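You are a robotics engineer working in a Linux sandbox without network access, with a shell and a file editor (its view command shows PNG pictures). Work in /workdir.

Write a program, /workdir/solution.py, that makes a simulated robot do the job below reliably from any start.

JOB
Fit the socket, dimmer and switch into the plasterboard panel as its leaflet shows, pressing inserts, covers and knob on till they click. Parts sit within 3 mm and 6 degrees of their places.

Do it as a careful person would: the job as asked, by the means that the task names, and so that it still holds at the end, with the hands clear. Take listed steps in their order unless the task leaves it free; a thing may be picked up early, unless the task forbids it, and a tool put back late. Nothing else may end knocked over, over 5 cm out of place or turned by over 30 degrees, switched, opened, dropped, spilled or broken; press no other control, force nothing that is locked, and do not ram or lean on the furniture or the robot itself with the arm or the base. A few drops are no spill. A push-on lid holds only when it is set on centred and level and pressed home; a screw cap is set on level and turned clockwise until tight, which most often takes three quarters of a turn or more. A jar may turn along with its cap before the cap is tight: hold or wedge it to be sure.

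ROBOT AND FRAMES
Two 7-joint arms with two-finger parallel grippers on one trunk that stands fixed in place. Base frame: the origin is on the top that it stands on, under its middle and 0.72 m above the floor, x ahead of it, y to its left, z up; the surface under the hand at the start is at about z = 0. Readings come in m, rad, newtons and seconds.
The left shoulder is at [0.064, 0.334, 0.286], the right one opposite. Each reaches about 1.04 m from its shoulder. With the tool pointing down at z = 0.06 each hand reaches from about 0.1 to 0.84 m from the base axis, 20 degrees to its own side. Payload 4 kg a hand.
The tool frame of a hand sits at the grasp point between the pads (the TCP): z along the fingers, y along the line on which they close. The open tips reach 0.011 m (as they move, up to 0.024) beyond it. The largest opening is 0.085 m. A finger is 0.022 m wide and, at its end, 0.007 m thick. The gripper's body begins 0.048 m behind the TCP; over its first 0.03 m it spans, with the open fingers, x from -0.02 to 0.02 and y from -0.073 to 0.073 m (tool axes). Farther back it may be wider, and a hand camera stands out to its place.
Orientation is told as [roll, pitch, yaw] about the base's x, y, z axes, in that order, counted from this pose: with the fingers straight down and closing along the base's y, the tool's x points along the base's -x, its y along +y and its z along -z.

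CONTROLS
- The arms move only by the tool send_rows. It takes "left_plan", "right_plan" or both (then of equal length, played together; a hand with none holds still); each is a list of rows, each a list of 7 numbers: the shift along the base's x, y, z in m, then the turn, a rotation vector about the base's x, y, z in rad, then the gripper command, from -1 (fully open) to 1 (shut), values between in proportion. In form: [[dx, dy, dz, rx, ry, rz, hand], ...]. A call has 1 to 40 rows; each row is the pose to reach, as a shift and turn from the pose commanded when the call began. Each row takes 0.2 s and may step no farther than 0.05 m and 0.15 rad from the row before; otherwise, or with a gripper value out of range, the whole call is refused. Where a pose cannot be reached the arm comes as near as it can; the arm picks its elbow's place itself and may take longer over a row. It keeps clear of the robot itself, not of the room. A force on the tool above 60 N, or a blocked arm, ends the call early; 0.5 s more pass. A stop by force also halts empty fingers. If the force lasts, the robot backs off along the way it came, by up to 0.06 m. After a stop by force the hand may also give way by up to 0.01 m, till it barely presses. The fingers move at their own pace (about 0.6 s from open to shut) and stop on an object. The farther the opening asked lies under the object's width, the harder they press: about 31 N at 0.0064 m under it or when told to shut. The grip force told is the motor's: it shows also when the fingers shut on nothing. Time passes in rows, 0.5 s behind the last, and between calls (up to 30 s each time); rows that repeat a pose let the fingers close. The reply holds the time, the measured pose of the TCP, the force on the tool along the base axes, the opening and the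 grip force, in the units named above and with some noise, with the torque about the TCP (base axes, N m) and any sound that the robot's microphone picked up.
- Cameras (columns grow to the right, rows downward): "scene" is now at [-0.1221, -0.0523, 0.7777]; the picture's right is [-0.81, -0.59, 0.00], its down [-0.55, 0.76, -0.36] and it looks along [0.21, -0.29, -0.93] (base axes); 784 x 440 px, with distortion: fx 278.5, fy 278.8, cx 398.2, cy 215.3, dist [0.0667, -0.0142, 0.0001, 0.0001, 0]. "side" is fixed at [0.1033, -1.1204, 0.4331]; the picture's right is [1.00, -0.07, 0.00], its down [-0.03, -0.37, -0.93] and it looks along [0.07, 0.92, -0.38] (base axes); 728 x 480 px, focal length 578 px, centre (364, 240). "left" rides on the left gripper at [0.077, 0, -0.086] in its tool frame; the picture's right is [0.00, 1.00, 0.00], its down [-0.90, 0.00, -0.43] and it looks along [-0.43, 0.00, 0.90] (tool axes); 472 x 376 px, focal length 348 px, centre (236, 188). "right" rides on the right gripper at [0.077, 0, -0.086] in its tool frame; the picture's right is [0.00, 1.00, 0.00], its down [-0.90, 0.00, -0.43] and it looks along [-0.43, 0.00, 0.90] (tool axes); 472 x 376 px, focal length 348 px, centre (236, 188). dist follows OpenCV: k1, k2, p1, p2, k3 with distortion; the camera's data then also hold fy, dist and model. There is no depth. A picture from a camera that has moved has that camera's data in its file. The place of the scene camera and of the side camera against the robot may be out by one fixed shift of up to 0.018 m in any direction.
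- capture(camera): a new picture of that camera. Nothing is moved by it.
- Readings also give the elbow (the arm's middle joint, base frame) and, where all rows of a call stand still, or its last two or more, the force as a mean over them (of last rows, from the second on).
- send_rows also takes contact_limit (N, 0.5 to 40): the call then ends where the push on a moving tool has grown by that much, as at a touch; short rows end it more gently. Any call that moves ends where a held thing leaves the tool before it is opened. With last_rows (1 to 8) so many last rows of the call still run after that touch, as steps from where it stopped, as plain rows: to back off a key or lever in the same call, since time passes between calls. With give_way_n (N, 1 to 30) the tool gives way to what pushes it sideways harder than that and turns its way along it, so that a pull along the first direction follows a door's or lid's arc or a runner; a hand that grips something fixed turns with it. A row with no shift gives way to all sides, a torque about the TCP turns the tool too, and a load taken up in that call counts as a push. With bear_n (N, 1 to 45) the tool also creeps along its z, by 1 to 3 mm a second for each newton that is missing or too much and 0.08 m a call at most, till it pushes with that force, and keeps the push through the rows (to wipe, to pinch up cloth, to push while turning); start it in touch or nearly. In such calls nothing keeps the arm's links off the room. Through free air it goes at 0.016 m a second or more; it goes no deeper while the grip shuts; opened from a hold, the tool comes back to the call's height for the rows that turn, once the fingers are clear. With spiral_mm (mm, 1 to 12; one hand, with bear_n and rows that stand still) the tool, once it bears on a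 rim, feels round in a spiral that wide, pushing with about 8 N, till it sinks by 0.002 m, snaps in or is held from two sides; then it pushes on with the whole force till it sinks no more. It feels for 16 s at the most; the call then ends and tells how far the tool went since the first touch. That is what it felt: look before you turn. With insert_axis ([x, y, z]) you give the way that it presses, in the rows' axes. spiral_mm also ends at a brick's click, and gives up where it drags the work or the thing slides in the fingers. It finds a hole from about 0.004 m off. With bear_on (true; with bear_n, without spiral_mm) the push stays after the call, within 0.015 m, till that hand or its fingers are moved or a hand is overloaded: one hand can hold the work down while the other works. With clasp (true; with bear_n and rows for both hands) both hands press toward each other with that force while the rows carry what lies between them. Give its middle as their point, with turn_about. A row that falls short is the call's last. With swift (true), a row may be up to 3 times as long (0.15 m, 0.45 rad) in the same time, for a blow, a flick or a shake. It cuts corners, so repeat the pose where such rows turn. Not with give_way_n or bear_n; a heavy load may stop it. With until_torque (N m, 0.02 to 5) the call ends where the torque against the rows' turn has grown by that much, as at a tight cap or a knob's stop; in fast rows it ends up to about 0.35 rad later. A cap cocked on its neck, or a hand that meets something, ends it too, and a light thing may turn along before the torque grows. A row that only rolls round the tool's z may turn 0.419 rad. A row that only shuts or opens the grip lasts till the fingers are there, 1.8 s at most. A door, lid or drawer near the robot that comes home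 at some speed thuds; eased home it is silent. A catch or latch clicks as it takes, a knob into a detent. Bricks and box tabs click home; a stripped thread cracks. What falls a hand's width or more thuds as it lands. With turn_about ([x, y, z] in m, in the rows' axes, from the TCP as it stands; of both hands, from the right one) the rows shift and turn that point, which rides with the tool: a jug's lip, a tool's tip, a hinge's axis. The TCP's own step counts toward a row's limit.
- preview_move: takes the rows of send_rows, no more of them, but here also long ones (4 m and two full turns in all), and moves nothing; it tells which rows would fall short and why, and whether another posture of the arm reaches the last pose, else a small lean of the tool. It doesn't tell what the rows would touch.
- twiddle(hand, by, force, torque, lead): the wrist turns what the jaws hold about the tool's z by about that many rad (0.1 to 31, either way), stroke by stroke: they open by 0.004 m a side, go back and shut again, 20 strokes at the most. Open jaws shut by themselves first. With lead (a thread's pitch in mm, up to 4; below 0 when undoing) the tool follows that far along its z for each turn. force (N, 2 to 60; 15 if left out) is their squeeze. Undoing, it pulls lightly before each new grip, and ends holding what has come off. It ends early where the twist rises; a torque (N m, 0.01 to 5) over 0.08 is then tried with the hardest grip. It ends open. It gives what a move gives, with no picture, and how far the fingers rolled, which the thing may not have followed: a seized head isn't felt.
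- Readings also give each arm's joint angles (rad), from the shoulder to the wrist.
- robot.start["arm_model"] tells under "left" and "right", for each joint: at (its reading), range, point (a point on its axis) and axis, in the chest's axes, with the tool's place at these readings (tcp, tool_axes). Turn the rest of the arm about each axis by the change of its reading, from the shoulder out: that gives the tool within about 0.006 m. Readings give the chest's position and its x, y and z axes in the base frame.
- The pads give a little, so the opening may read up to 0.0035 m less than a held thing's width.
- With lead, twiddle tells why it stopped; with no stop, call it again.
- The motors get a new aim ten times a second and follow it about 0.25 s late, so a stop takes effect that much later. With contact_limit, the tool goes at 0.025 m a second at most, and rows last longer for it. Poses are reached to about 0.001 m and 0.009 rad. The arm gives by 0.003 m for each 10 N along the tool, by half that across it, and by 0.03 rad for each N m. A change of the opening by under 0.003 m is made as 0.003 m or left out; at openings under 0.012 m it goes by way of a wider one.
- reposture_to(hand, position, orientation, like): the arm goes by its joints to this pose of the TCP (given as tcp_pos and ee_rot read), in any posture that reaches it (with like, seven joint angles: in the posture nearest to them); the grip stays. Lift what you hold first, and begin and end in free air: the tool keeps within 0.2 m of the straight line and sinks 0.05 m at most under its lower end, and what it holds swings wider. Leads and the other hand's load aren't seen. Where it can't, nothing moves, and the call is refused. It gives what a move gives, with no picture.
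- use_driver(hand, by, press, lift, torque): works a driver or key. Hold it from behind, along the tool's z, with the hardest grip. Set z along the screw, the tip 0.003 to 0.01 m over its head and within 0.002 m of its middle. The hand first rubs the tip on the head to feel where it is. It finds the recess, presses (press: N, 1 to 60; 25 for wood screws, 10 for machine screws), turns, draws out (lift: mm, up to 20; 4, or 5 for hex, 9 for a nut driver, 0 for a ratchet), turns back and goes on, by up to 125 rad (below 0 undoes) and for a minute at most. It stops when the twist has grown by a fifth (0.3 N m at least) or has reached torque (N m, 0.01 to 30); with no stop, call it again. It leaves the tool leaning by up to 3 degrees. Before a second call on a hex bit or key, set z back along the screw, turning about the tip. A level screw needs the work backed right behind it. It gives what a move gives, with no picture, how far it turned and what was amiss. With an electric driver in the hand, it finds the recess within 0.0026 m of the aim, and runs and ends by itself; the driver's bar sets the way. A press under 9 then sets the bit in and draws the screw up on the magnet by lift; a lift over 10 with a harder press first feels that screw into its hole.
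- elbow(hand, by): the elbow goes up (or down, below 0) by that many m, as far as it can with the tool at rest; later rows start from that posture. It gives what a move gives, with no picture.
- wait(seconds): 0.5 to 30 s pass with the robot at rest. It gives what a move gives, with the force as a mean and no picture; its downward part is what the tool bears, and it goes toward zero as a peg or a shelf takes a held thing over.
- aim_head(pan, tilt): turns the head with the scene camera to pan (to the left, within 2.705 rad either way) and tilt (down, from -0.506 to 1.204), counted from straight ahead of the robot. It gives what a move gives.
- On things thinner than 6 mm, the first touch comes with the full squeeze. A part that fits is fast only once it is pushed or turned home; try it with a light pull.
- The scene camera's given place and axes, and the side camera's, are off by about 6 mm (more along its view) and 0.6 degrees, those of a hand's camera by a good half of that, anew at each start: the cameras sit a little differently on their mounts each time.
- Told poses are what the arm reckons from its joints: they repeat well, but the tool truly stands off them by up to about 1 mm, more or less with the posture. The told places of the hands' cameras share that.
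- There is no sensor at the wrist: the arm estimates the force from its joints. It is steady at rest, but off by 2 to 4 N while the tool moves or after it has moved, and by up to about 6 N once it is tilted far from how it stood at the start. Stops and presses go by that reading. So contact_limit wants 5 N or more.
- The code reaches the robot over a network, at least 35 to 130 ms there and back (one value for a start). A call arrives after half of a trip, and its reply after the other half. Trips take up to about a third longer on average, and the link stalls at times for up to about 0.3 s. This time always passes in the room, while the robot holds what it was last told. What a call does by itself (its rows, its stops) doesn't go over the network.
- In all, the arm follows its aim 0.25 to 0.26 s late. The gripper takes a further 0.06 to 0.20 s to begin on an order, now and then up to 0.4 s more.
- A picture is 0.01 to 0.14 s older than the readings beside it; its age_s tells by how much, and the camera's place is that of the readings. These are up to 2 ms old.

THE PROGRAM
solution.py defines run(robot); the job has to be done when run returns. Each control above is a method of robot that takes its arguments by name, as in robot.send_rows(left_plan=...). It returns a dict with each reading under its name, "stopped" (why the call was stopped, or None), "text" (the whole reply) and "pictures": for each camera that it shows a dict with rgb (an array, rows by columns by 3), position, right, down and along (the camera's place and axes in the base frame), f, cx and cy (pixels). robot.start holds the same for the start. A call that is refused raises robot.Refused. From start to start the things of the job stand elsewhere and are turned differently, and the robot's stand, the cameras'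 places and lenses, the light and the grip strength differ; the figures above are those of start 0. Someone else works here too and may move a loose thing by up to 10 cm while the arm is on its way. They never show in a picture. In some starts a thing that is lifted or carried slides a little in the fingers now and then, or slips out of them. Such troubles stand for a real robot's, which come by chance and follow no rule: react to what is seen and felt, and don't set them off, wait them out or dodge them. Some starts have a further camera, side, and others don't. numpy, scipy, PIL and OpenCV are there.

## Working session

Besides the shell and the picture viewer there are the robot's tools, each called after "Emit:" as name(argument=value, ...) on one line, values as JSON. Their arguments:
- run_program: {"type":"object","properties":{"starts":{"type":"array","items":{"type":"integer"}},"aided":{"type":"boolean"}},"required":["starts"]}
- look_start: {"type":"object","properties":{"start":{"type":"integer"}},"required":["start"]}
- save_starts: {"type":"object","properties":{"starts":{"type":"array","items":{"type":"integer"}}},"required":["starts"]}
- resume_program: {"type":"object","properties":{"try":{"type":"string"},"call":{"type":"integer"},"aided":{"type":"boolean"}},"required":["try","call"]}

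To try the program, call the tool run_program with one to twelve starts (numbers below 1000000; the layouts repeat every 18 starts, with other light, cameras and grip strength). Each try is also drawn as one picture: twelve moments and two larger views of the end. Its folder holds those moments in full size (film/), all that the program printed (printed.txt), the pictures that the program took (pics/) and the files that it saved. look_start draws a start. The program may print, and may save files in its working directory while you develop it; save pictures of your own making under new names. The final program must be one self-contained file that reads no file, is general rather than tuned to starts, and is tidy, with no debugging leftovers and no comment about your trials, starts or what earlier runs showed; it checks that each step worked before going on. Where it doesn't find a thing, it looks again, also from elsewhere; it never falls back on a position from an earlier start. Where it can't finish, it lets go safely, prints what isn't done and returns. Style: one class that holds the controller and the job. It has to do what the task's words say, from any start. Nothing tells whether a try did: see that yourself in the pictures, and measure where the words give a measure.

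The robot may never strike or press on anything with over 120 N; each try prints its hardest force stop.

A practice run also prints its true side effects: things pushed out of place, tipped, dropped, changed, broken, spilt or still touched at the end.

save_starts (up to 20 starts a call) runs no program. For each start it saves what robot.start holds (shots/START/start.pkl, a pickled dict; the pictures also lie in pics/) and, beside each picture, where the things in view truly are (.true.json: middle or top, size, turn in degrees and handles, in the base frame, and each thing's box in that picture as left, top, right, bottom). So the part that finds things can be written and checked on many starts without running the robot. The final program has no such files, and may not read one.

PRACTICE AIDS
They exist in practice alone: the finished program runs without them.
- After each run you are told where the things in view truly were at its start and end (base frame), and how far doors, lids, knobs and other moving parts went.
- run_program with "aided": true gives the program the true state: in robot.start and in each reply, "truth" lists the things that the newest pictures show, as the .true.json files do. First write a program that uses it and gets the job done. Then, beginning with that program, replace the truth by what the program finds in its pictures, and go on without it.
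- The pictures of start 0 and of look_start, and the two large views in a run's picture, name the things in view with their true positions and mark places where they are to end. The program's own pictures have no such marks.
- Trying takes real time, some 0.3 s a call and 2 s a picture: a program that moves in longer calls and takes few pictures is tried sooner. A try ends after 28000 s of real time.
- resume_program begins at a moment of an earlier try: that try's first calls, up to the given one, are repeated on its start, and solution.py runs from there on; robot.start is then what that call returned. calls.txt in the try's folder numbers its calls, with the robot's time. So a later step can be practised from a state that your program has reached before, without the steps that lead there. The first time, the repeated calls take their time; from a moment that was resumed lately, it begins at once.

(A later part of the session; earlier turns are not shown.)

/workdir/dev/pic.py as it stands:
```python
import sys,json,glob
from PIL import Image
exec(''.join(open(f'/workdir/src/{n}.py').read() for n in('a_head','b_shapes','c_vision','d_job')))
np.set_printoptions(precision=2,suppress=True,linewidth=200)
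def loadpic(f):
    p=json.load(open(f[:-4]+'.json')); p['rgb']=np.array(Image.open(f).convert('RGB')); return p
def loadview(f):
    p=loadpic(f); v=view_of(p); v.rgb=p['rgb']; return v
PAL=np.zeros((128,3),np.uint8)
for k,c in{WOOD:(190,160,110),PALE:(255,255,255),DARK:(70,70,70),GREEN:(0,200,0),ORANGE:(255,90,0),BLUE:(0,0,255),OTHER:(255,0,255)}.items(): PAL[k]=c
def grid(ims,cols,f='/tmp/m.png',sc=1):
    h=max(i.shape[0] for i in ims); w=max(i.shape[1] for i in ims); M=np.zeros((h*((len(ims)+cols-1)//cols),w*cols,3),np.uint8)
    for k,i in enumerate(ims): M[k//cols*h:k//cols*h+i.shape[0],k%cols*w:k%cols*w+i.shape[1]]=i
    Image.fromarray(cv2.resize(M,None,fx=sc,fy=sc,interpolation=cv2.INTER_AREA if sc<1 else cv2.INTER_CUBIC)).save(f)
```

Emit:
run_program(starts=[4,5,6,7,8,9])

```text
start 4: the program ran to its end; ended at 552 s after 365 calls; force stops 0; side effects: none; picture: runs/021_start4/film.png
truly, at the start (base frame, m): wall box middle [0.224, -0.07, 0.024], turned -82.0 degrees; wall box middle [0.316, -0.04, 0.024], turned -94.0 degrees; wall box middle [0.422, 0.001, 0.024], turned -118.0 degrees; triple frame middle [0.398, -0.269, 0.006], turned -77.0 degrees; socket insert middle [0.411, -0.572, 0.02], turned -93.0 degrees; dimmer insert middle [0.205, -0.502, 0.028], turned -72.0 degrees; switch insert middle [0.314, -0.523, 0.02], turned -72.0 degrees; socket cover middle [0.228, 0.039, 0.007], turned -116.0 degrees; dimmer cover middle [0.151, -0.632, 0.007], turned -63.0 degrees; switch rocker middle [0.329, 0.063, 0.007], turned -83.0 degrees; dimmer knob middle [0.359, -0.651, 0.008], turned -68.0 degrees; panel leaflet middle [0.609, -0.284, 0.133], turned -90.0 degrees; wing nut middle [0.43, 0.17, 0.012], turned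 -120.0 degrees; worn stator middle [0.34, 0.155, 0.05], turned -90.0 degrees; wing nut middle [0.43, 0.245, 0.012], turned -70.0 degrees; pump leaflet middle [0.649, 0.335, 0.133], turned -90.0 degrees
truly, at the end (base frame, m): wall box middle [0.26, -0.209, 0.034], turned -91.0 degrees; wall box middle [0.26, -0.28, 0.034], turned -91.0 degrees; wall box middle [0.26, -0.351, 0.034], turned -91.0 degrees; triple frame middle [0.26, -0.28, 0.062], turned -90.0 degrees; socket insert middle [0.26, -0.209, 0.05], turned -89.0 degrees; dimmer insert middle [0.26, -0.28, 0.057], turned -90.0 degrees; switch insert middle [0.26, -0.351, 0.05], turned -90.0 degrees; socket cover middle [0.26, -0.209, 0.066], turned -91.0 degrees; dimmer cover middle [0.26, -0.28, 0.066], turned -90.0 degrees; switch rocker middle [0.26, -0.351, 0.066], turned -90.0 degrees; dimmer knob middle [0.26, -0.28, 0.082], turned -68.0 degrees; scrap tray middle [0.275, 0.545, 0.018], turned -90.0 degrees; outlet flange middle [0.405, 0.375, 0.027], turned -87.0 degrees; pump leaflet middle [0.649, 0.335, 0.133], turned -90.0 degrees; wing nut middle [0.43, 0.245, 0.012], turned -70.0 degrees; panel leaflet middle [0.609, -0.284, 0.133], turned -90.0 degrees
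switch insert: it slipped out of the fingers

start 5: the program ran to its end; ended at 957 s after 560 calls; force stops 0; side effects: none; picture: runs/021_start5/film.png
truly, at the start (base frame, m): wall box middle [0.137, -0.076, 0.024], turned -67.0 degrees; wall box middle [0.286, -0.037, 0.024], turned -103.0 degrees; wall box middle [0.475, -0.162, 0.024], turned -83.0 degrees; triple frame middle [0.372, -0.255, 0.006], turned -91.0 degrees; socket insert middle [0.443, -0.448, 0.02], turned -94.0 degrees; dimmer insert middle [0.2, -0.519, 0.028], turned -102.0 degrees; switch insert middle [0.316, -0.475, 0.02], turned -75.0 degrees; socket cover middle [0.156, 0.09, 0.007], turned -56.0 degrees; dimmer cover middle [0.245, -0.615, 0.007], turned -56.0 degrees; switch rocker middle [0.383, 0.005, 0.007], turned -95.0 degrees; dimmer knob middle [0.385, -0.595, 0.008], turned -96.0 degrees; worn stator middle [0.34, 0.155, 0.05], turned -90.0 degrees; panel leaflet middle [0.654, -0.256, 0.133], turned -87.0 degrees; wing nut middle [0.43, 0.17, 0.012], turned -120.0 degrees; new stator middle [0.24, 0.16, 0.05], turned -90.0 degrees
truly, at the end (base frame, m): wall box middle [0.26, -0.209, 0.034], turned -90.0 degrees; wall box middle [0.26, -0.28, 0.034], turned -96.0 degrees; wall box middle [0.26, -0.351, 0.034], turned -179.0 degrees; triple frame middle [0.26, -0.28, 0.063], turned -90.0 degrees; socket insert middle [0.26, -0.21, 0.05], turned -91.0 degrees; dimmer insert middle [0.26, -0.28, 0.058], turned -90.0 degrees; switch insert middle [0.26, -0.351, 0.05], turned -90.0 degrees; socket cover middle [0.26, -0.21, 0.067], turned -90.0 degrees; dimmer cover middle [0.245, -0.615, 0.007], turned -56.0 degrees; switch rocker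 middle [0.383, 0.005, 0.007], turned -95.0 degrees; dimmer knob middle [0.385, -0.595, 0.008], turned -96.0 degrees; scrap tray middle [0.275, 0.545, 0.018], turned -90.0 degrees; outlet flange middle [0.405, 0.375, 0.027], turned -87.0 degrees; pump leaflet middle [0.649, 0.335, 0.133], turned -90.0 degrees; wing nut middle [0.43, 0.245, 0.012], turned -70.0 degrees
switch insert: it slipped out of the fingers
socket cover: the fingers did not close on it again
socket cover: it was not found
socket cover: it was not found
socket cover: it was not found
socket cover: it was not found
socket cover: it was not found
Not fitted: socket cover, dimmer cover, switch rocker, knob

start 6: the program ran to its end; ended at 607 s after 377 calls; force stops 0; side effects: none; picture: runs/021_start6/film.png
truly, at the start (base frame, m): wall box middle [0.102, -0.103, 0.024], turned -100.0 degrees; wall box middle [0.241, -0.052, 0.024], turned -104.0 degrees; wall box middle [0.465, -0.031, 0.024], turned -129.0 degrees; triple frame middle [0.425, -0.243, 0.006], turned -86.0 degrees; socket insert middle [0.404, -0.492, 0.02], turned -108.0 degrees; dimmer insert middle [0.128, -0.524, 0.028], turned -120.0 degrees; switch insert middle [0.283, -0.513, 0.02], turned -113.0 degrees; socket cover middle [0.118, 0.009, 0.007], turned -104.0 degrees; dimmer cover middle [0.293, -0.646, 0.007], turned -98.0 degrees; switch rocker middle [0.367, 0.049, 0.007], turned -80.0 degrees; dimmer knob middle [0.412, -0.617, 0.008], turned -86.0 degrees; worn stator middle [0.34, 0.155, 0.05], turned -90.0 degrees; wing nut middle [0.43, 0.17, 0.012], turned -120.0 degrees; new stator middle [0.24, 0.16, 0.05], turned -90.0 degrees; panel leaflet middle [0.614, -0.32, 0.133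], turned -96.0 degrees; wing nut middle [0.43, 0.245, 0.012], turned -70.0 degrees
truly, at the end (base frame, m): wall box middle [0.26, -0.351, 0.034], turned -93.0 degrees; wall box middle [0.26, -0.279, 0.034], turned -89.0 degrees; triple frame middle [0.26, -0.28, 0.062], turned -90.0 degrees; socket insert middle [0.26, -0.209, 0.05], turned -91.0 degrees; dimmer insert middle [0.26, -0.28, 0.057], turned -90.0 degrees; switch insert middle [0.26, -0.351, 0.05], turned -90.0 degrees; socket cover middle [0.26, -0.209, 0.066], turned -90.0 degrees; dimmer cover middle [0.26, -0.28, 0.066], turned -90.0 degrees; switch rocker middle [0.26, -0.351, 0.066], turned 90.0 degrees; dimmer knob middle [0.26, -0.28, 0.082], turned -86.0 degrees; scrap tray middle [0.275, 0.545, 0.018], turned -90.0 degrees; outlet flange middle [0.405, 0.375, 0.027], turned -87.0 degrees; panel leaflet middle [0.614, -0.32, 0.133], turned -96.0 degrees; pump leaflet middle [0.649, 0.335, 0.133], turned -90.0 degrees; wing nut middle [0.43, 0.245, 0.012], turned -70.0 degrees
switch rocker: it was not seen in the fingers

start 7: the program ran to its end; ended at 650 s after 418 calls; force stops 0; side effects: none; picture: runs/021_start7/film.png
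truly, at the start (base frame, m): wall box middle [0.218, -0.06, 0.024], turned -80.0 degrees; wall box middle [0.329, -0.056, 0.024], turned -81.0 degrees; wall box middle [0.436, -0.042, 0.024], turned -116.0 degrees; triple frame middle [0.421, -0.286, 0.006], turned -86.0 degrees; socket insert middle [0.383, -0.48, 0.02], turned -88.0 degrees; dimmer insert middle [0.115, -0.528, 0.028], turned -59.0 degrees; switch insert middle [0.259, -0.483, 0.02], turned -81.0 degrees; socket cover middle [0.151, 0.04, 0.007], turned -116.0 degrees; dimmer cover middle [0.25, -0.601, 0.007], turned -63.0 degrees; switch rocker middle [0.317, 0.07, 0.007], turned -55.0 degrees; dimmer knob middle [0.335, -0.657, 0.008], turned -100.0 degrees; panel leaflet middle [0.606, -0.246, 0.133], turned -93.0 degrees; worn stator middle [0.34, 0.155, 0.05], turned -90.0 degrees; wing nut middle [0.43, 0.17, 0.012], turned -120.0 degrees; wing nut middle [0.43, 0.245, 0.012], turned -70.0 degrees
truly, at the end (base frame, m): wall box middle [0.26, -0.208, 0.034], turned -89.0 degrees; wall box middle [0.26, -0.28, 0.034], turned -93.0 degrees; wall box middle [0.26, -0.351, 0.034], turned -179.0 degrees; triple frame middle [0.26, -0.28, 0.062], turned -90.0 degrees; socket insert middle [0.26, -0.209, 0.05], turned -90.0 degrees; dimmer insert middle [0.26, -0.28, 0.057], turned 0.0 degrees; switch insert middle [0.26, -0.351, 0.05], turned -90.0 degrees; socket cover middle [0.26, -0.209, 0.066], turned -91.0 degrees; dimmer cover middle [0.26, -0.28, 0.066], turned -91.0 degrees; switch rocker middle [0.26, -0.351, 0.066], turned 90.0 degrees; dimmer knob middle [0.26, -0.28, 0.082], turned -122.0 degrees; scrap tray middle [0.275, 0.545, 0.018], turned -90.0 degrees; outlet flange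 middle [0.405, 0.375, 0.027], turned -87.0 degrees; pump leaflet middle [0.649, 0.335, 0.133], turned -90.0 degrees; wing nut middle [0.43, 0.245, 0.012], turned -70.0 degrees
socket cover: something is in the way
switch rocker: it was not seen in the fingers
switch rocker: it slipped out of the fingers

start 8: the program ran to its end; ended at 604 s after 392 calls; force stops 0; side effects: none; picture: runs/021_start8/film.png
truly, at the start (base frame, m): wall box middle [0.128, -0.122, 0.024], turned -89.0 degrees; wall box middle [0.335, -0.038, 0.024], turned -105.0 degrees; wall box middle [0.485, -0.095, 0.024], turned -90.0 degrees; triple frame middle [0.44, -0.271, 0.006], turned -126.0 degrees; socket insert middle [0.439, -0.564, 0.02], turned -83.0 degrees; dimmer insert middle [0.088, -0.439, 0.028], turned -72.0 degrees; switch insert middle [0.329, -0.493, 0.02], turned -111.0 degrees; socket cover middle [0.33, 0.066, 0.007], turned -120.0 degrees; dimmer cover middle [0.119, -0.633, 0.007], turned -70.0 degrees; switch rocker middle [0.241, -0.031, 0.007], turned -91.0 degrees; dimmer knob middle [0.359, -0.583, 0.008], turned -120.0 degrees; worn stator middle [0.34, 0.155, 0.05], turned -90.0 degrees; panel leaflet middle [0.658, -0.312, 0.133], turned -91.0 degrees; wing nut middle [0.43, 0.17, 0.012], turned -120.0 degrees; new stator middle [0.24, 0.16, 0.05], turned -90.0 degrees
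truly, at the end (base frame, m): wall box middle [0.26, -0.28, 0.034], turned -93.0 degrees; wall box middle [0.26, -0.209, 0.034], turned -91.0 degrees; wall box middle [0.26, -0.351, 0.034], turned -179.0 degrees; triple frame middle [0.26, -0.28, 0.062], turned -90.0 degrees; socket insert middle [0.26, -0.209, 0.05], turned -90.0 degrees; dimmer insert middle [0.26, -0.28, 0.057], turned -90.0 degrees; switch insert middle [0.26, -0.351, 0.05], turned -90.0 degrees; socket cover middle [0.26, -0.209, 0.066], turned -90.0 degrees; dimmer cover middle [0.26, -0.28, 0.066], turned -90.0 degrees; switch rocker middle [0.26, -0.351, 0.066], turned -90.0 degrees; dimmer knob middle [0.26, -0.28, 0.082], turned -120.0 degrees; scrap tray middle [0.275, 0.545, 0.018], turned -90.0 degrees; outlet flange middle [0.405, 0.375, 0.027], turned -87.0 degrees; pump leaflet middle [0.649, 0.335, 0.133], turned -90.0 degrees; wing nut middle [0.43, 0.245, 0.012], turned -70.0 degrees; panel leaflet middle [0.658, -0.312, 0.133], turned -91.0 degrees
dimmer insert: it slipped out of the fingers

start 9: the program ran to its end; ended at 558 s after 356 calls; force stops 0; side effects: none; picture: runs/021_start9/film.png
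truly, at the start (base frame, m): wall box middle [0.149, -0.064, 0.024], turned -121.0 degrees; wall box middle [0.277, -0.059, 0.024], turned -111.0 degrees; wall box middle [0.413, -0.004, 0.024], turned -113.0 degrees; triple frame middle [0.436, -0.274, 0.006], turned -106.0 degrees; socket insert middle [0.516, -0.481, 0.02], turned -106.0 degrees; dimmer insert middle [0.148, -0.511, 0.028], turned -119.0 degrees; switch insert middle [0.315, -0.532, 0.02], turned -101.0 degrees; socket cover middle [0.113, 0.061, 0.007], turned -119.0 degrees; dimmer cover middle [0.168, -0.633, 0.007], turned -102.0 degrees; switch rocker middle [0.31, 0.039, 0.007], turned -98.0 degrees; dimmer knob middle [0.371, -0.652, 0.008], turned -104.0 degrees; panel leaflet middle [0.629, -0.173, 0.133], turned -89.0 degrees; worn stator middle [0.34, 0.155, 0.05], turned -90.0 degrees; wing nut middle [0.43, 0.17, 0.012], turned -120.0 degrees; new stator middle [0.24, 0.16, 0.05], turned -90.0 degrees; wing nut middle [0.43, 0.245, 0.012], turned -70.0 degrees
truly, at the end (base frame, m): wall box middle [0.26, -0.279, 0.034], turned -91.0 degrees; wall box middle [0.26, -0.209, 0.034], turned -91.0 degrees; wall box middle [0.26, -0.351, 0.034], turned 178.0 degrees; triple frame middle [0.26, -0.28, 0.062], turned -90.0 degrees; socket insert middle [0.26, -0.209, 0.05], turned -90.0 degrees; dimmer insert middle [0.26, -0.28, 0.057], turned -90.0 degrees; switch insert middle [0.26, -0.351, 0.05], turned -90.0 degrees; socket cover middle [0.26, -0.209, 0.066], turned -90.0 degrees; dimmer cover middle [0.26, -0.28, 0.066], turned -91.0 degrees; switch rocker middle [0.26, -0.351, 0.066], turned -90.0 degrees; dimmer knob middle [0.26, -0.28, 0.082], turned -104.0 degrees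; scrap tray middle [0.275, 0.545, 0.018], turned -90.0 degrees; outlet flange middle [0.405, 0.375, 0.027], turned -87.0 degrees; pump leaflet middle [0.649, 0.335, 0.133], turned -90.0 degrees; wing nut middle [0.43, 0.245, 0.012], turned -70.0 degrees
```

```bash
cd /workdir; for s in 4 5 8; do echo "--- $s"; grep -B7 -A12 -m1 "RECOVER" runs/021_start$s/log.txt | cut -c1-190; done
```

```text
--- 4
== start ('switch insert', 2)
  plan switch insert [ 313.8 -523.5   -0. ] 107.7 cost 0.23 turn 90 lean -0.14 final
  travel #145 [ 316.8 -522.5  111.7] -162.3 [0.35, -0.54, 0.13, 0.85, -0.14] j [-0.1  0.4  0.6  2.1 -0.2  0.7  1.2]
  plan switch insert [ 314.  -523.6   -0.4] 107.8 cost -0.07 turn 90 lean -0.14 final
  measure True [-0.   0.3  0.4] [-0.  0.  0.] sup 0.95
  measure True [ 0.1 -0.   0.1] [-0.  1.  1.] sup 0.98
   #159 t=251 {} z=127.6 tip=102.0 F [0.0, -0.4, 2.2] w 0.0 the held thing left the tool; the comman 
  RECOVER #159 pic 39  w 0.0 [ 316.1 -521.8  127.6] -161.9 sup 0.98 RuntimeError: it slipped out of the fingers
  travel #163 [ 291.8 -546.1  274.8] -135.0 [0.33, -1.03, 0.29, 1.82, 0.3] j [-0.5  0.1  0.7  1.9 -0.4  1.2  2. ]
  plan switch insert [ 329.7 -524.4   -0.1] 100.4 cost 0.22 turn 90 lean -0.14 final
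  travel #166 [ 332.7 -523.9  111.6] -169.6 [0.37, -0.53, 0.13, 0.71, -0.14] j [-0.   0.5  0.7  2.1 -0.3  0.8  1.1]
  plan switch insert [ 329.5 -523.7   -0.4] 100.4 cost -0.08 turn 90 lean -0.14 final
  measure True [ 0.5 -0.   0.3] [-0. -0. -3.] sup 0.95
  measure True [-0.1  0.1  0.2] [-0.  1.  1.] sup 0.91
  travel #180 [ 263.5 -351.8  129.5] 180.0 [0.25, -0.09, 0.15, 0.09, -0.14] j [ 0.5  0.2  0.7  2.4 -0.2  0.7  0.3]
  held [ 0.1 -0.4 -0.8] [-1. 10. -2.] sup 0.93 top 0.14
  drift 6 [ 0.2  0.4 -0.1] [-0. -0.  4.] sup 0.85 n 258
   #186 t=285 {'contact_limit': 7} z=85.2 tip=61.9 F [0.4, -1.3, 1.9] w 0.0439 the force on the tool changed by as much 
  lower_in True [-0.4  0.1  1. ] [ 1.  3. -0.]
   #187 t=287 {'contact_limit': 22} z=84.0 tip=60.7 F [0.9, -0.7, -0.5] w 0.0439 the force on the tool changed by as much snap
--- 5
   #171 t=272 {'contact_limit': 7} z=59.2 tip=37.2 F [-2.6, 0.2, -0.8] w 0.0441 the force on the tool changed by as much 
  plan switch insert [260.1   0.2   0. ] 105.2 cost 0.23 turn 90 lean -0.14 final
  travel #175 [263.    1.  111.7] -164.8 [0.42, 0.95, 0.13, -0.68, -0.14] j [ 0.7  0.6 -0.4  1.9  0.1  0.9 -0.8]
  plan switch insert [260.4  -0.9  -0.2] 105.0 cost -0.07 turn 90 lean -0.14 final
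  measure True [0.1 0.1 0.2] [0. 0. 1.] sup 0.97
  measure True [-0.2 -0.1  0.1] [0. 1. 1.] sup 1.00
   #189 t=294 {} z=84.0 tip=58.2 F [-1.0, 0.7, -1.3] w 0.0017 the held thing left the tool; the comman 
  RECOVER #189 pic 41  w 0.0017 [263.1  -0.2  84. ] -164.9 sup 1.00 RuntimeError: it slipped out of the fingers
  travel #193 [229.9  -9.1 274.8] -165.0 [0.31, 1.3, 0.28, -1.04, 0.3] j [ 0.9  0.1 -0.4  1.9  0.3  1.  -1.2]
  plan switch insert [267.5   4.5  -0.1] 100.6 cost 0.23 turn 90 lean -0.14 final
  travel #196 [270.5   5.  111.6] -169.4 [0.43, 0.94, 0.13, -0.75, -0.14] j [ 0.7  0.6 -0.3  1.9  0.1  0.9 -0.9]
  plan switch insert [266.7   4.3  -0.3] 100.6 cost -0.07 turn 90 lean -0.14 final
  measure True [ 0.2 -0.2  0.3] [-0.  1.  1.] sup 0.97
  measure True [-0.1 -0.1  0.2] [-0.  1. -1.] sup 0.97
  travel #208 [ 263.1 -350.8  129.5] 180.0 [0.25, -0.08, 0.15, 0.08, -0.14] j [-0.2  0.2 -0.2  2.4  0.1  0.7  0. ]
  held [0.6 0.1 0.9] [ 1.  5. -3.] sup 0.92 top 0.14
  drift 6 [-0.2  0.6  0.5] [ 1. -0.  2.] sup 0.79 n 237
   #214 t=328 {'contact_limit': 7} z=84.1 tip=60.8 F [-2.1, -0.1, -0.7] w 0.0441 the force on the tool changed by as much 
  lower_in True [ 0.6 -0.6  0.9] [-2.  3.  5.]
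   #215 t=330 {'contact_limit': 22} z=82.9 tip=59.6 F [-2.0, 0.9, -3.8] w 0.0441 the force on the tool changed by as much snap
--- 8
== start ('dimmer insert', 1)
  plan dimmer insert [  87.  -439.5   -0. ] 18.3 cost 1.99 turn 90 lean -0.48 ('RELAY', '[399.7 -37.9   0. ] 18.3')
  travel #128 [  90.1 -449.1  129.6] 108.3 [0.27, -1.28, 0.12, 0.03, -0.48] j [-1.   0.3  0.4  2.4 -0.1  0.9  0.2]
  plan dimmer insert [  87.6 -438.3   -0.1] 18.4 cost 1.69 turn 90 lean -0.48 ('RELAY', '[399.7 -37.9   0. ] 18.4')
  measure True [ 0.1 -0.1  0.4] [0. 0. 2.] sup 0.91
  measure True [-0.   0.5  0.3] [-0. -0.  0.] sup 0.77
   #138 t=220 {} z=85.3 tip=58.7 F [-1.9, -0.5, -0.3] w 0.0212 the held thing left the tool; the comman 
  RECOVER #138 pic 34  w 0.0212 [  90.7 -447.7   85.3] 108.8 sup 0.77 RuntimeError: it slipped out of the fingers
  travel #142 [ 276.8 -250.6  274.8] 60.0 [0.31, 0.54, 0.28, -2.64, 0.3] j [ 1.   0.   0.4  2.   0.1  1.4 -2.7]
  travel #145 [ 455.4 -256.1  274.8] 135.0 [0.36, 0.4, 0.28, -1.18, 0.3] j [ 0.7  0.2  0.4  1.8  0.2  1.  -1.2]
  travel #148 [ 362.5 -108.4  274.8] 180.0 [0.31, 0.81, 0.28, -0.81, 0.3] j [ 0.9  0.   0.1  2.   0.3  0.9 -0.9]
  travel #151 [180.9 -48.7 274.8] 150.0 [0.33, 1.44, 0.28, -1.97, 0.3] j [ 1.4  0.1  0.   1.9  0.3  1.3 -2.1]
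  travel #155 [ 133.9 -165.5  266.6] 15.0 [0.29, 0.77, 0.26, 2.63, 0.45] j [ 0.7  0.  -0.1  2.1 -0.2  1.4  2.7]
  travel #158 [ 201.8 -528.   274.8] -105.0 [0.31, -1.18, 0.28, 2.49, 0.3] j [-0.3  0.1  1.   2.  -0.2  1.4  2.6]
  plan dimmer insert [  96.  -465.2    0.1] 15.1 cost 1.86 turn 90 lean -0.35 ('RELAY', '[457.6 -82.4   0. ] 15.1')
  travel #161 [  98.  -472.5  129.5] 105.1 [0.25, -1.31, 0.13, 0.0, -0.35] j [-0.3  0.5  1.4  2.4 -0.5  1.   0.8]
  plan dimmer insert [  95.8 -464.7   -0.3] 15.1 cost 1.57 turn 90 lean -0.35 ('RELAY', '[457.6 -82.4   0. ] 15.1')
  measure True [0.  0.2 0.3] [1. 1. 1.] sup 0.93
  measure True [ 0.3 -0.3  0.4] [ 0. -0.  2.] sup 0.87
  travel #173 [459.6 -89.7  84.9] 105.1 [0.45, 0.31, 0.09, -1.62, -0.35] j [ 1.1  1.1  1.4  1.9 -1.4  1.6 -0.6]
```

```bash
cd /workdir && sed -n "/start ('frame/,\$p" runs/021_start5/log.txt | cut -c1-190 | head -48
```

```text
== start ('frame', 1)
  plan frame [ 371.9 -254.9    0. ] 89.2 cost 2.01 turn 180 lean 0.00 ('RELAY', '[ 450.6 -389.8    0. ] 89.2')
  travel #221 [ 406.3 -255.4   86.6] -90.8 [0.35, 0.21, 0.11, 1.35, 0.0] j [-0.1  0.5 -0.5  2.1  0.4  0.6  1. ]
  plan frame [ 372.1 -255.    -0. ] 89.1 cost 1.71 turn 180 lean 0.00 ('RELAY', '[ 450.6 -389.8    0. ] 89.1')
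  measure True [ 0.2 -0.2 -0.1] [-0.  0.  1.] sup 0.96
  measure True [-0.1  0.3  0.1] [-0.  0. -0.] sup 0.97
  travel #234 [ 485.  -390.3   57.6] -90.9 [0.43, -0.14, 0.08, 1.7, 0.0] j [-0.4  0.7 -0.4  1.9  0.4  0.7  1.3]
   #235 t=359 {'contact_limit': 7} z=30.0 tip=5.4 F [-1.8, 0.7, -0.3] w 0.0125 the force on the tool changed by as much 
  plan frame [ 450.6 -389.8    0. ] 89.1 cost 0.58 turn 180 lean -0.28 final
  travel #239 [ 450.7 -386.4   76.7] -90.9 [0.39, 0.07, 0.09, 1.48, -0.28] j [-0.1  0.6 -0.3  2.   0.7  0.7  0.9]
  measure True [ 1.2 -0.5  0.2] [ -2.   1. -10.] sup 1.00
  plan frame [ 451.8 -390.2    0.2] 88.5 cost 0.28 turn 180 lean -0.28 final
  measure True [-0.5  0.7 -0.2] [-0.  0.  0.] sup 0.99
  measure True [0.  0.1 0.1] [-0. -0. -0.] sup 0.97
  travel #254 [ 260.1 -276.4  121.7] -90.0 [0.24, 0.61, 0.13, 0.96, -0.28] j [ 0.2  0.3 -0.5  2.4  0.5  0.8  0.5]
  held [ 0.4  0.1 -1.4] [-3. -5. -1.] sup 0.95 top 0.13
  drift 7 [ 0.2 -0.9  0.2] [-0.  0.  1.] sup 0.73 n 251
   #260 t=390 {'contact_limit': 7} z=77.7 tip=63.0 F [-1.1, -0.2, 1.8] w 0.0809 the force on the tool changed by as much 
   #262 t=409 {'contact_limit': 7} z=76.7 tip=62.0 F [-0.8, 0.1, 0.3] w 0.0809 the force on the tool changed by as much 
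  lower_in True [-1.5  1.8  1.4] [  7. -12.  13.]
  drift 7 [ 0.3 -0.3  0.1] [-1.  0. -0.] sup 0.84 n 325
  inspect [-1.2  0.5  2. ] [ 12. -10.  17.] sup 1.00 n 251
== ('frame', 1) True t=412 #266
== start ('socket cover', 0)
  plan socket cover [156.  91.  -0.] 33.8 cost 0.11 turn -90 lean 0.00 final
  travel #268 [156.   91.   83.9] -56.2 [0.43, 1.35, 0.11, 0.81, -0.0] j [ 0.9  0.7 -0.6  1.9  0.6  0.8  0.3]
  plan socket cover [155.8  90.8  -0.1] 33.8 cost -0.19 turn -90 lean 0.00 final
  measure True [-0.1 -0.1 -0.1] [0. 0. 1.] sup 0.93
  measure True [ 0.3  0.1 -0.1] [-0.  0.  1.] sup 0.89
  travel #280 [ 260.1 -208.8  114.9] -90.0 [0.23, 0.54, 0.14, 1.03, 0.0] j [ 0.   0.2 -0.6  2.4  0.3  0.5  0.7]
  held [ 0.1 -0.4 -0. ] [-16.   2.   3.] sup 0.95 top 0.14
  drift 1 [-1.5 -0.3  0.2] [-1.  0.  5.] sup 0.71 n 78
   #286 t=438 {'contact_limit': 7} z=96.1 tip=75.9 F [-1.3, 0.1, 1.2] w 0.0548 the force on the tool changed by as much 
   SHORT [ 4.2 -1.6  1.7] [ 32.  33. -37.] [0.23, 0.53, 0.12, 1.04, 0.02] [0.197, 0.283, -0.487, 2.498, 0.445, 0.398, 0.531] F [-0.1, -10.3, 8.0] since the first touch: [-0.0046, 0.0016, -0.
   #288 t=456 {'contact_limit': 7} z=94.4 tip=74.3 F [1.2, 0.3, 0.1] w 0.0548 the force on the tool changed by as much 
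  lower_in False [-2.7  0.2  9.3] [-28. -46.  31.]
  travel #290 [ 260.  -208.8  115. ] -90.2 [0.23, 0.53, 0.14, 1.04, 0.02] j [ 0.   0.2 -0.6  2.4  0.2  0.5  0.8]
  held [-0.1 -0.5  0.1] [-4. -1.  0.] sup 0.90 top 0.14
  drift 1 [-0.8 -0.5  0. ] [-0. -0. -2.] sup 0.65 n 70
   #295 t=464 {'contact_limit': 7} z=96.2 tip=76.1 F [-2.4, -0.5, -0.3] w 0.0551 the force on the tool changed by as much 
   #296 t=473 {'bear_n': 10, 'spiral_mm': 4, 'insert_axis': [0, 0, -1]} z=91.1 tip=71.0 F [-1.4, -1.0, 0.0] w 0.0551 it sank and bears again, or is held from 
   #297 t=474 {'contact_limit': 7} z=91.1 tip=71.0 F [-1.1, -1.0, -0.6] w 0.0551 the force on the tool changed by as much 
  lower_in False [-0.1 -0.6  6.2] [-6. -4.  3.]
  travel #299 [ 260.1 -208.3  114.9] -90.2 [0.23, 0.52, 0.14, 1.04, 0.02] j [ 0.   0.2 -0.6  2.4  0.2  0.5  0.8]
  held [ 0.4 -0.  -0. ] [-2. -0. -4.] sup 0.85 top 0.14
  drift 1 [-1.3 -1.1  0.2] [-0. -0.  3.] sup 0.63 n 67
   #305 t=483 {'contact_limit': 7} z=95.6 tip=75.5 F [-1.2, 1.0, -1.7] w 0.0551 the force on the tool changed by as much 
   #306 t=492 {'bear_n': 10, 'spiral_mm': 4, 'insert_axis': [0, 0, -1]} z=90.2 tip=70.2 F [-0.9, 0.7, 0.2] w 0.0551 it sank and bears again, or is held from 
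```

```bash
cd /workdir && sed -n "/start ('frame/,\$p" runs/021_start5/log.txt | cut -c1-190 | sed -n 49,60p; sed -n "/start ('switch insert/,/start ('frame/p" runs/021_start5/log.txt | cut -c1-190 | head -12; grep -n "inspect\|lower_in\|pressed" runs/021_start5/log.txt | head -20; grep -n capture runs/021_start5/calls.txt | sed -n 44,62p | tr '\n' ';'
```

```text
   #307 t=493 {'contact_limit': 7} z=90.2 tip=70.2 F [-1.2, 0.1, 0.8] w 0.0551 the force on the tool changed by as much 
  lower_in True [1.1 1.  5.1] [-12. -25.  -7.]
  travel #310 [ 258.9 -209.9  119.4] -179.9 [0.23, 0.54, 0.14, -0.54, 0.0] j [ 0.3  0.2 -0.3  2.4  0.1  0.5 -0.7]
   #313 t=506 {'contact_limit': 7} z=88.7 tip=70.5 F [-0.8, 0.7, 0.4] w 0.0623 the force on the tool changed by as much 
   SHORT [ 1.  20.9 -2.5] [60. -2. 16.] [0.23, 0.54, 0.12, -0.54, 0.0] [0.353, 0.264, -0.208, 2.473, 0.234, 0.449, -0.782] F [11.5, -50.8, 11.7] ints allow a turn about the tool's z of: [4.3
  RECOVER #315 pic 61  w 0.0081 [ 258.2 -230.4   95.4] 179.1 sup 0.63 RuntimeError: the fingers did not close on it again
   #317 t=512 {} z=144.0 tip=119.6 F [-1.2, -0.2, 0.4] w 0.0 the held thing left the tool; the comman 
  travel #319 [138.6  61.1 274.8] -120.0 [0.31, 1.47, 0.28, -0.42, 0.3] j [ 0.8  0.1 -0.7  1.9  0.3  0.9 -0.6]
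  travel #322 [ 277.3 -250.   274.8] 60.0 [0.31, 0.54, 0.28, -2.64, 0.3] j [ 0.4  0.1 -0.1  2.   0.2  1.4 -2.7]
  travel #325 [ 455.8 -255.5  274.8] 135.0 [0.36, 0.4, 0.28, -1.18, 0.3] j [ 0.3  0.2 -0.1  1.8  0.4  1.1 -1.4]
  travel #328 [ 362.9 -107.8  274.8] 180.0 [0.31, 0.81, 0.28, -0.81, 0.3] j [ 0.4  0.1 -0.4  2.   0.3  0.9 -1. ]
  travel #331 [181.4 -48.1 274.8] 150.0 [0.33, 1.44, 0.28, -1.97, 0.3] j [ 1.1  0.1 -0.4  1.9  0.3  1.3 -2.1]
== start ('switch insert', 2)
  plan switch insert [ 315.2 -474.4    0. ] 105.4 cost 1.95 turn -0 lean -0.14 ('RELAY', '[260.1   0.2   0. ] 105.4')
  travel #155 [ 316.  -477.4  111.7] 105.4 [0.33, -0.61, 0.13, -0.69, -0.14] j [-0.5  0.4  0.2  2.2 -0.2  0.7 -0.5]
  plan switch insert [ 315.6 -473.8   -0.2] 105.2 cost 1.13 turn -0 lean 0.00 ('RELAY', '[260.1   0.2   0. ] 105.2')
  measure True [-0.1 -0.2 -0.1] [0. 0. 3.] sup 0.92
  measure True [-0.2  0.2  0.1] [1. 0. 0.] sup 0.93
  travel #170 [260.1   0.2  82.5] 105.2 [0.39, 1.03, 0.11, -2.33, 0.0] j [ 1.1  0.5  0.1  2.  -0.1  0.6 -2.3]
   #171 t=272 {'contact_limit': 7} z=59.2 tip=37.2 F [-2.6, 0.2, -0.8] w 0.0441 the force on the tool changed by as much 
  plan switch insert [260.1   0.2   0. ] 105.2 cost 0.23 turn 90 lean -0.14 final
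  travel #175 [263.    1.  111.7] -164.8 [0.42, 0.95, 0.13, -0.68, -0.14] j [ 0.7  0.6 -0.4  1.9  0.1  0.9 -0.8]
  plan switch insert [260.4  -0.9  -0.2] 105.0 cost -0.07 turn 90 lean -0.14 final
  measure True [0.1 0.1 0.2] [0. 0. 1.] sup 0.97
24:  lower_in True [ 0.2  0.5 11.9] [-0.  1.  2.]
26:  inspect [ 0.2  0.1 -0.2] [ 1.  4. -0.] sup 1.00 n 144
38:  lower_in True [-0.3  0.1 12. ] [ 6. -0. -3.]
40:  inspect [-0.4 -0.1 -0.1] [ 2. -2. -0.] sup 1.00 n 144
52:  lower_in True [-0.1  0.2 11.3] [-4.  0. -5.]
54:  inspect [-0.2  0.2 -0. ] [2. 1. 1.] sup 1.00 n 144
66:  lower_in True [-0.   0.1  2.4] [-5.  1. -1.]
68:  pressed True sank 2.9
70:  inspect [-0.5 -0.1 -0.8] [ -2.   3. -75.] sup 0.98 n 167
82:  lower_in True [ 0.  -0.1  1.4] [ 1. -1.  6.]
85:  pressed True sank 1.3
88:  inspect [-0.5  0.2  0.7] [7. 1. 9.] sup 0.98 n 156
115:  lower_in True [ 0.6 -0.6  0.9] [-2.  3.  5.]
117:  pressed True sank 1.2
119:  inspect [-0.6  0.  -0.4] [3. 3. 4.] sup 1.00 n 201
140:  lower_in True [-1.5  1.8  1.4] [  7. -12.  13.]
142:  inspect [-1.2  0.5  2. ] [ 12. -10.  17.] sup 1.00 n 251
156:  lower_in False [-2.7  0.2  9.3] [-28. -46.  31.]
163:  lower_in False [-0.1 -0.6  6.2] [-6. -4.  3.]
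170:  lower_in True [1.1 1.  5.1] [-12. -25.  -7.]
200:200 306.9 s capture;205:205 311.4 s capture;209:209 319.2 s capture;219:219 334.5 s capture;222:222 339.2 s capture;226:226 344.3 s capture;231:231 348.9 s capture;240:240 364.7 s capture;246:246 371.4 s capture;251:251 376.0 s capture;255:255 382.8 s capture;266:266 412.6 s capture;269:269 417.1 s capture;275:275 423.8 s capture;277:277 425.3 s capture;281:281 432.2 s capture;291:291 458.9 s capture;300:300 476.4 s capture;320:320 515.2 s capture;
```

```bash
cd /workdir && for s in 6 7; do echo "--- $s"; grep -B6 -A5 "RECOVER" runs/021_start$s/log.txt | cut -c1-190; done
```

```text
--- 6
  plan switch rocker [366.9  49.   -0. ] 100.2 cost 0.41 turn -0 lean -0.35 final
  measure True [ 0.2 -0.5 -0.1] [ 1.  0. -2.] sup 0.94
  measure True [-0.4  0.6 -0.1] [ 1.  0. -0.] sup 0.93
  travel #306 [ 260.2 -357.8  117.5] 90.0 [0.24, -0.59, 0.12, -0.98, -0.35] j [-0.4  0.3  0.2  2.5 -0.5  0.7 -0.5]
  held [0.1 0.2 3.6] [72. -1.  5.] sup 0.78 top 0.14
  travel #308 [ 260.1 -356.2  114.3] 89.7 [0.23, -0.51, 0.13, -1.07, -0.28] j [-0.4  0.2  0.2  2.5 -0.5  0.6 -0.6]
  RECOVER #309 pic 61 held w 0.0553 [ 260.2 -356.3  114.3] 89.7 sup 0.64 RuntimeError: it was not seen in the fingers
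  travel #311 [ 338.  -550.6   55.3] 179.8 [0.42, -0.55, 0.07, 0.54, -0.28] j [-0.5  0.7  0.   1.9  0.2  0.8  0.4]
   #312 t=509 {'contact_limit': 7} z=30.2 tip=8.0 F [-0.8, -1.9, 1.8] w 0.0553 the force on the tool changed by as much 
  plan switch rocker [ 332.7 -550.4    0. ] -180.0 cost 0.23 turn -90 lean -0.14 final
  travel #316 [ 332.7 -553.2   85.3] 90.0 [0.38, -0.77, 0.11, -0.8, -0.14] j [-0.6  0.5  0.3  2.  -0.4  0.7 -0.4]
  plan switch rocker [ 332.3 -550.3   -0.1] -0.0 cost -0.07 turn 90 lean -0.14 final
--- 7
  travel #241 [ 259.  -209.2  114.9] -90.1 [0.23, 0.55, 0.14, 1.02, 0.0] j [ 0.3  0.2 -0.3  2.4  0.1  0.5  0.9]
  held [-0.5  2.4 -1.9] [24. -0. -2.] sup 0.76 top 0.14
  travel #243 [ 259.5 -210.8  116.9] -89.9 [0.24, 0.57, 0.14, 1.01, -0.02] j [ 0.3  0.2 -0.3  2.4  0.2  0.5  0.8]
  held [ 0.  -0.7 -0.5] [-1. -0. -1.] sup 0.80 top 0.14
  drift 1 [ 0.1 -0.8 -0.1] [ 0.  0. -2.] sup 1.00 n 107
   #245 t=382 {'contact_limit': 8} z=100.4 tip=80.2 F [-0.4, -1.1, 5.1] w 0.0547 the force on the tool changed by as much 
  RECOVER #245 pic 54 held w 0.0547 [ 259.3 -211.6  100.4] -90.1 sup 1.00 RuntimeError: something is in the way
  travel #247 [149.8  38.3  57.8] -115.4 [0.39, 1.33, 0.08, -0.2, -0.02] j [ 1.1  0.6 -0.3  2.   0.3  0.6 -0.5]
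   #248 t=392 {'contact_limit': 7} z=30.3 tip=10.1 F [0.5, -1.0, 3.1] w 0.0547 the force on the tool changed by as much 
  plan socket cover [149.8  39.4  -0.5] 64.3 cost 0.10 turn 180 lean 0.00 final
  travel #252 [149.8  39.4  83.4] -115.7 [0.38, 1.33, 0.11, -0.21, -0.0] j [ 1.1  0.5 -0.3  2.   0.3  0.6 -0.5]
  plan socket cover [149.9  38.2  -0.2] 64.5 cost -0.20 turn 180 lean 0.00 final
--
  plan switch rocker [316.9  69.3   0. ] 124.7 cost 0.69 turn -0 lean -0.35 final
  travel #326 [320.8  63.6  86.5] 124.7 [0.44, 0.76, 0.09, -1.73, -0.35] j [ 0.7  0.6 -0.1  1.8 -0.4  0.7 -1.4]
  plan switch rocker [316.3  69.5  -0.1] 124.7 cost 0.39 turn -0 lean -0.35 final
  measure True [ 0.4  0.1 -0.1] [1. 1. 1.] sup 0.86
  measure True [-0.4  0.2  0. ] [ 1.  1. -0.] sup 0.90
  travel #338 [ 258.8 -358.   117.5] 89.9 [0.24, -0.59, 0.12, -0.98, -0.35] j [-0.4  0.3  0.3  2.5 -0.5  0.7 -0.5]
  RECOVER #339 pic 68 held w 0.0547 [ 258.3 -358.4  117.1] 89.9 sup 0.71 RuntimeError: it was not seen in the fingers
  travel #341 [ 405.8 -522.6   58.5] -180.0 [0.49, -0.4, 0.06, 0.4, -0.35] j [-0.4  0.8  0.   1.7  0.1  1.   0.3]
   #342 t=536 {'contact_limit': 7} z=30.3 tip=7.7 F [-2.3, -1.0, 3.1] w 0.0547 the force on the tool changed by as much 
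  plan switch rocker [ 398.9 -522.6    0. ] -180.0 cost 0.23 turn -90 lean -0.14 final
  travel #346 [ 398.9 -525.4   85.3] 90.0 [0.41, -0.61, 0.11, -0.96, -0.14] j [-0.4  0.6  0.3  1.9 -0.4  0.8 -0.6]
  plan switch rocker [ 399.1 -522.2   -0. ] -0.2 cost -0.05 turn 90 lean -0.14 final
  measure True [ 0.3  0.1 -0.2] [-0.  0. -1.] sup 0.91
  measure True [ 0.   0.1 -0. ] [ 0.  0. -0.] sup 0.85
   #361 t=562 {} z=142.1 tip=116.5 F [0.8, -2.1, -0.2] w 0.0 the held thing left the tool; the comman thud
  RECOVER #361 pic 71  w 0.0 [ 369.4 -455.3  142.1] 115.5 sup 0.85 RuntimeError: it slipped out of the fingers
  travel #365 [ 369.4 -420.9  274.8] 90.0 [0.31, 0.0, 0.28, -1.57, 0.3] j [ 0.5  0.1  0.5  2.   0.3  1.1 -1.7]
  plan switch rocker [ 379.  -477.6    0. ] 11.9 cost 0.23 turn 90 lean -0.14 final
  travel #368 [ 379.6 -480.4   85.3] 101.9 [0.38, -0.53, 0.11, -0.83, -0.14] j [-0.4  0.5  0.2  2.  -0.3  0.7 -0.6]
  plan switch rocker [ 379.3 -477.2   -0.1] 11.9 cost -0.07 turn 90 lean -0.14 final
  measure True [ 0.1 -0.1 -0. ] [1. 0. 1.] sup 0.90
```

```bash
cd /workdir && sed -n 56,71p runs/021_start5/log.txt | cut -c1-170; cat > dev/pics.py <<'E'
import sys
exec(open('/workdir/dev/pic.py').read())
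def nth(run,n):
    return sorted(glob.glob(f'/workdir/runs/{run}/pics/*_right.png')+glob.glob(f'/workdir/runs/{run}/pics/*_left.png')+glob.glob(f'/workdir/runs/{run}/pics/*_scene.png'))
def bycall(run,call):
    import re
    caps=[int(l.split()[0]) for l in open(f'/workdir/runs/{run}/calls.txt') if 'capture' in l]
    fs=[f for f in nth(run,0) if not f.split('/')[-1].startswith('000')]
    k=min(range(len(caps)),key=lambda i:abs(caps[i]-call))
    return fs[k]
if __name__=='__main__':
    ims=[]
    for a in sys.argv[1:]:
        run,calls=a.split(':')
        for c in calls.split(','):
            f=bycall(run,int(c)); print(f); ims.append(np.array(Image.open(f).convert('RGB')))
    grid(ims,3)
E
grep -n capture runs/021_start5/calls.txt | sed -n 20,32p | tr '\n' ';'; python dev/pics.py 021_start5:255,266,281 021_start6:307,309 021_start7:242
```

```text
== start ('socket insert', 0)
  plan socket insert [ 442.9 -447.5   -0.1] 85.9 cost 0.11 turn 90 lean -0.07 final
  travel #99 [ 444.5 -447.6  112.7] 175.9 [0.42, -0.29, 0.14, 0.21, -0.07] j [-0.4  0.5 -0.1  1.9  0.1  0.8  0.1]
  plan socket insert [ 442.6 -447.7   -0.1] 85.6 cost -0.19 turn 90 lean -0.07 final
  measure True [-0.   0.   0.2] [-0.  0.  4.] sup 0.96
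  measure True [ 0.2 -0.2  0.1] [-0.  0.  1.] sup 0.89
  travel #114 [ 261.7 -208.8  128.9] 180.0 [0.25, 0.5, 0.15, -0.5, -0.07] j [ 0.2  0.2 -0.3  2.4  0.   0.6 -0.6]
  held [-0.4  0.1  0.3] [2. 0. 7.] sup 0.88 top 0.14
  drift 4 [-0.4 -0.3 -0.1] [-0. -0. -1.] sup 0.86 n 214
   #120 t=198 {'contact_limit': 7} z=84.9 tip=62.2 F [-3.2, -1.4, 0.9] w 0.0441 the force on the tool changed by as much 
  lower_in True [-0.   0.1  2.4] [-5.  1. -1.]
   #121 t=201 {'contact_limit': 22} z=82.0 tip=59.3 F [-3.2, -2.4, 0.3] w 0.0441 the force on the tool changed by as much snap
  pressed True sank 2.9
  drift 4 [-0.  -0.1 -0.2] [ 0. -0. -0.] sup 0.97 n 311
  inspect [-0.5 -0.1 -0.8] [ -2.   3. -75.] sup 0.98 n 167
== ('socket insert', 0) True t=205 #125
70:70 128.8 s capture;73:73 134.5 s capture;79:79 141.2 s capture;84:84 145.9 s capture;88:88 154.6 s capture;97:97 168.4 s capture;100:100 171.7 s capture;106:106 178.4 s capture;111:111 183.0 s capture;115:115 189.9 s capture;125:125 204.8 s capture;128:128 208.5 s capture;133:133 214.2 s capture;/workdir/runs/021_start5/pics/290_right.png
/workdir/runs/021_start5/pics/302_right.png
/workdir/runs/021_start5/pics/318_right.png
/workdir/runs/021_start6/pics/346_right.png
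/workdir/runs/021_start6/pics/348_right.png
/workdir/runs/021_start7/pics/276_right.png
```

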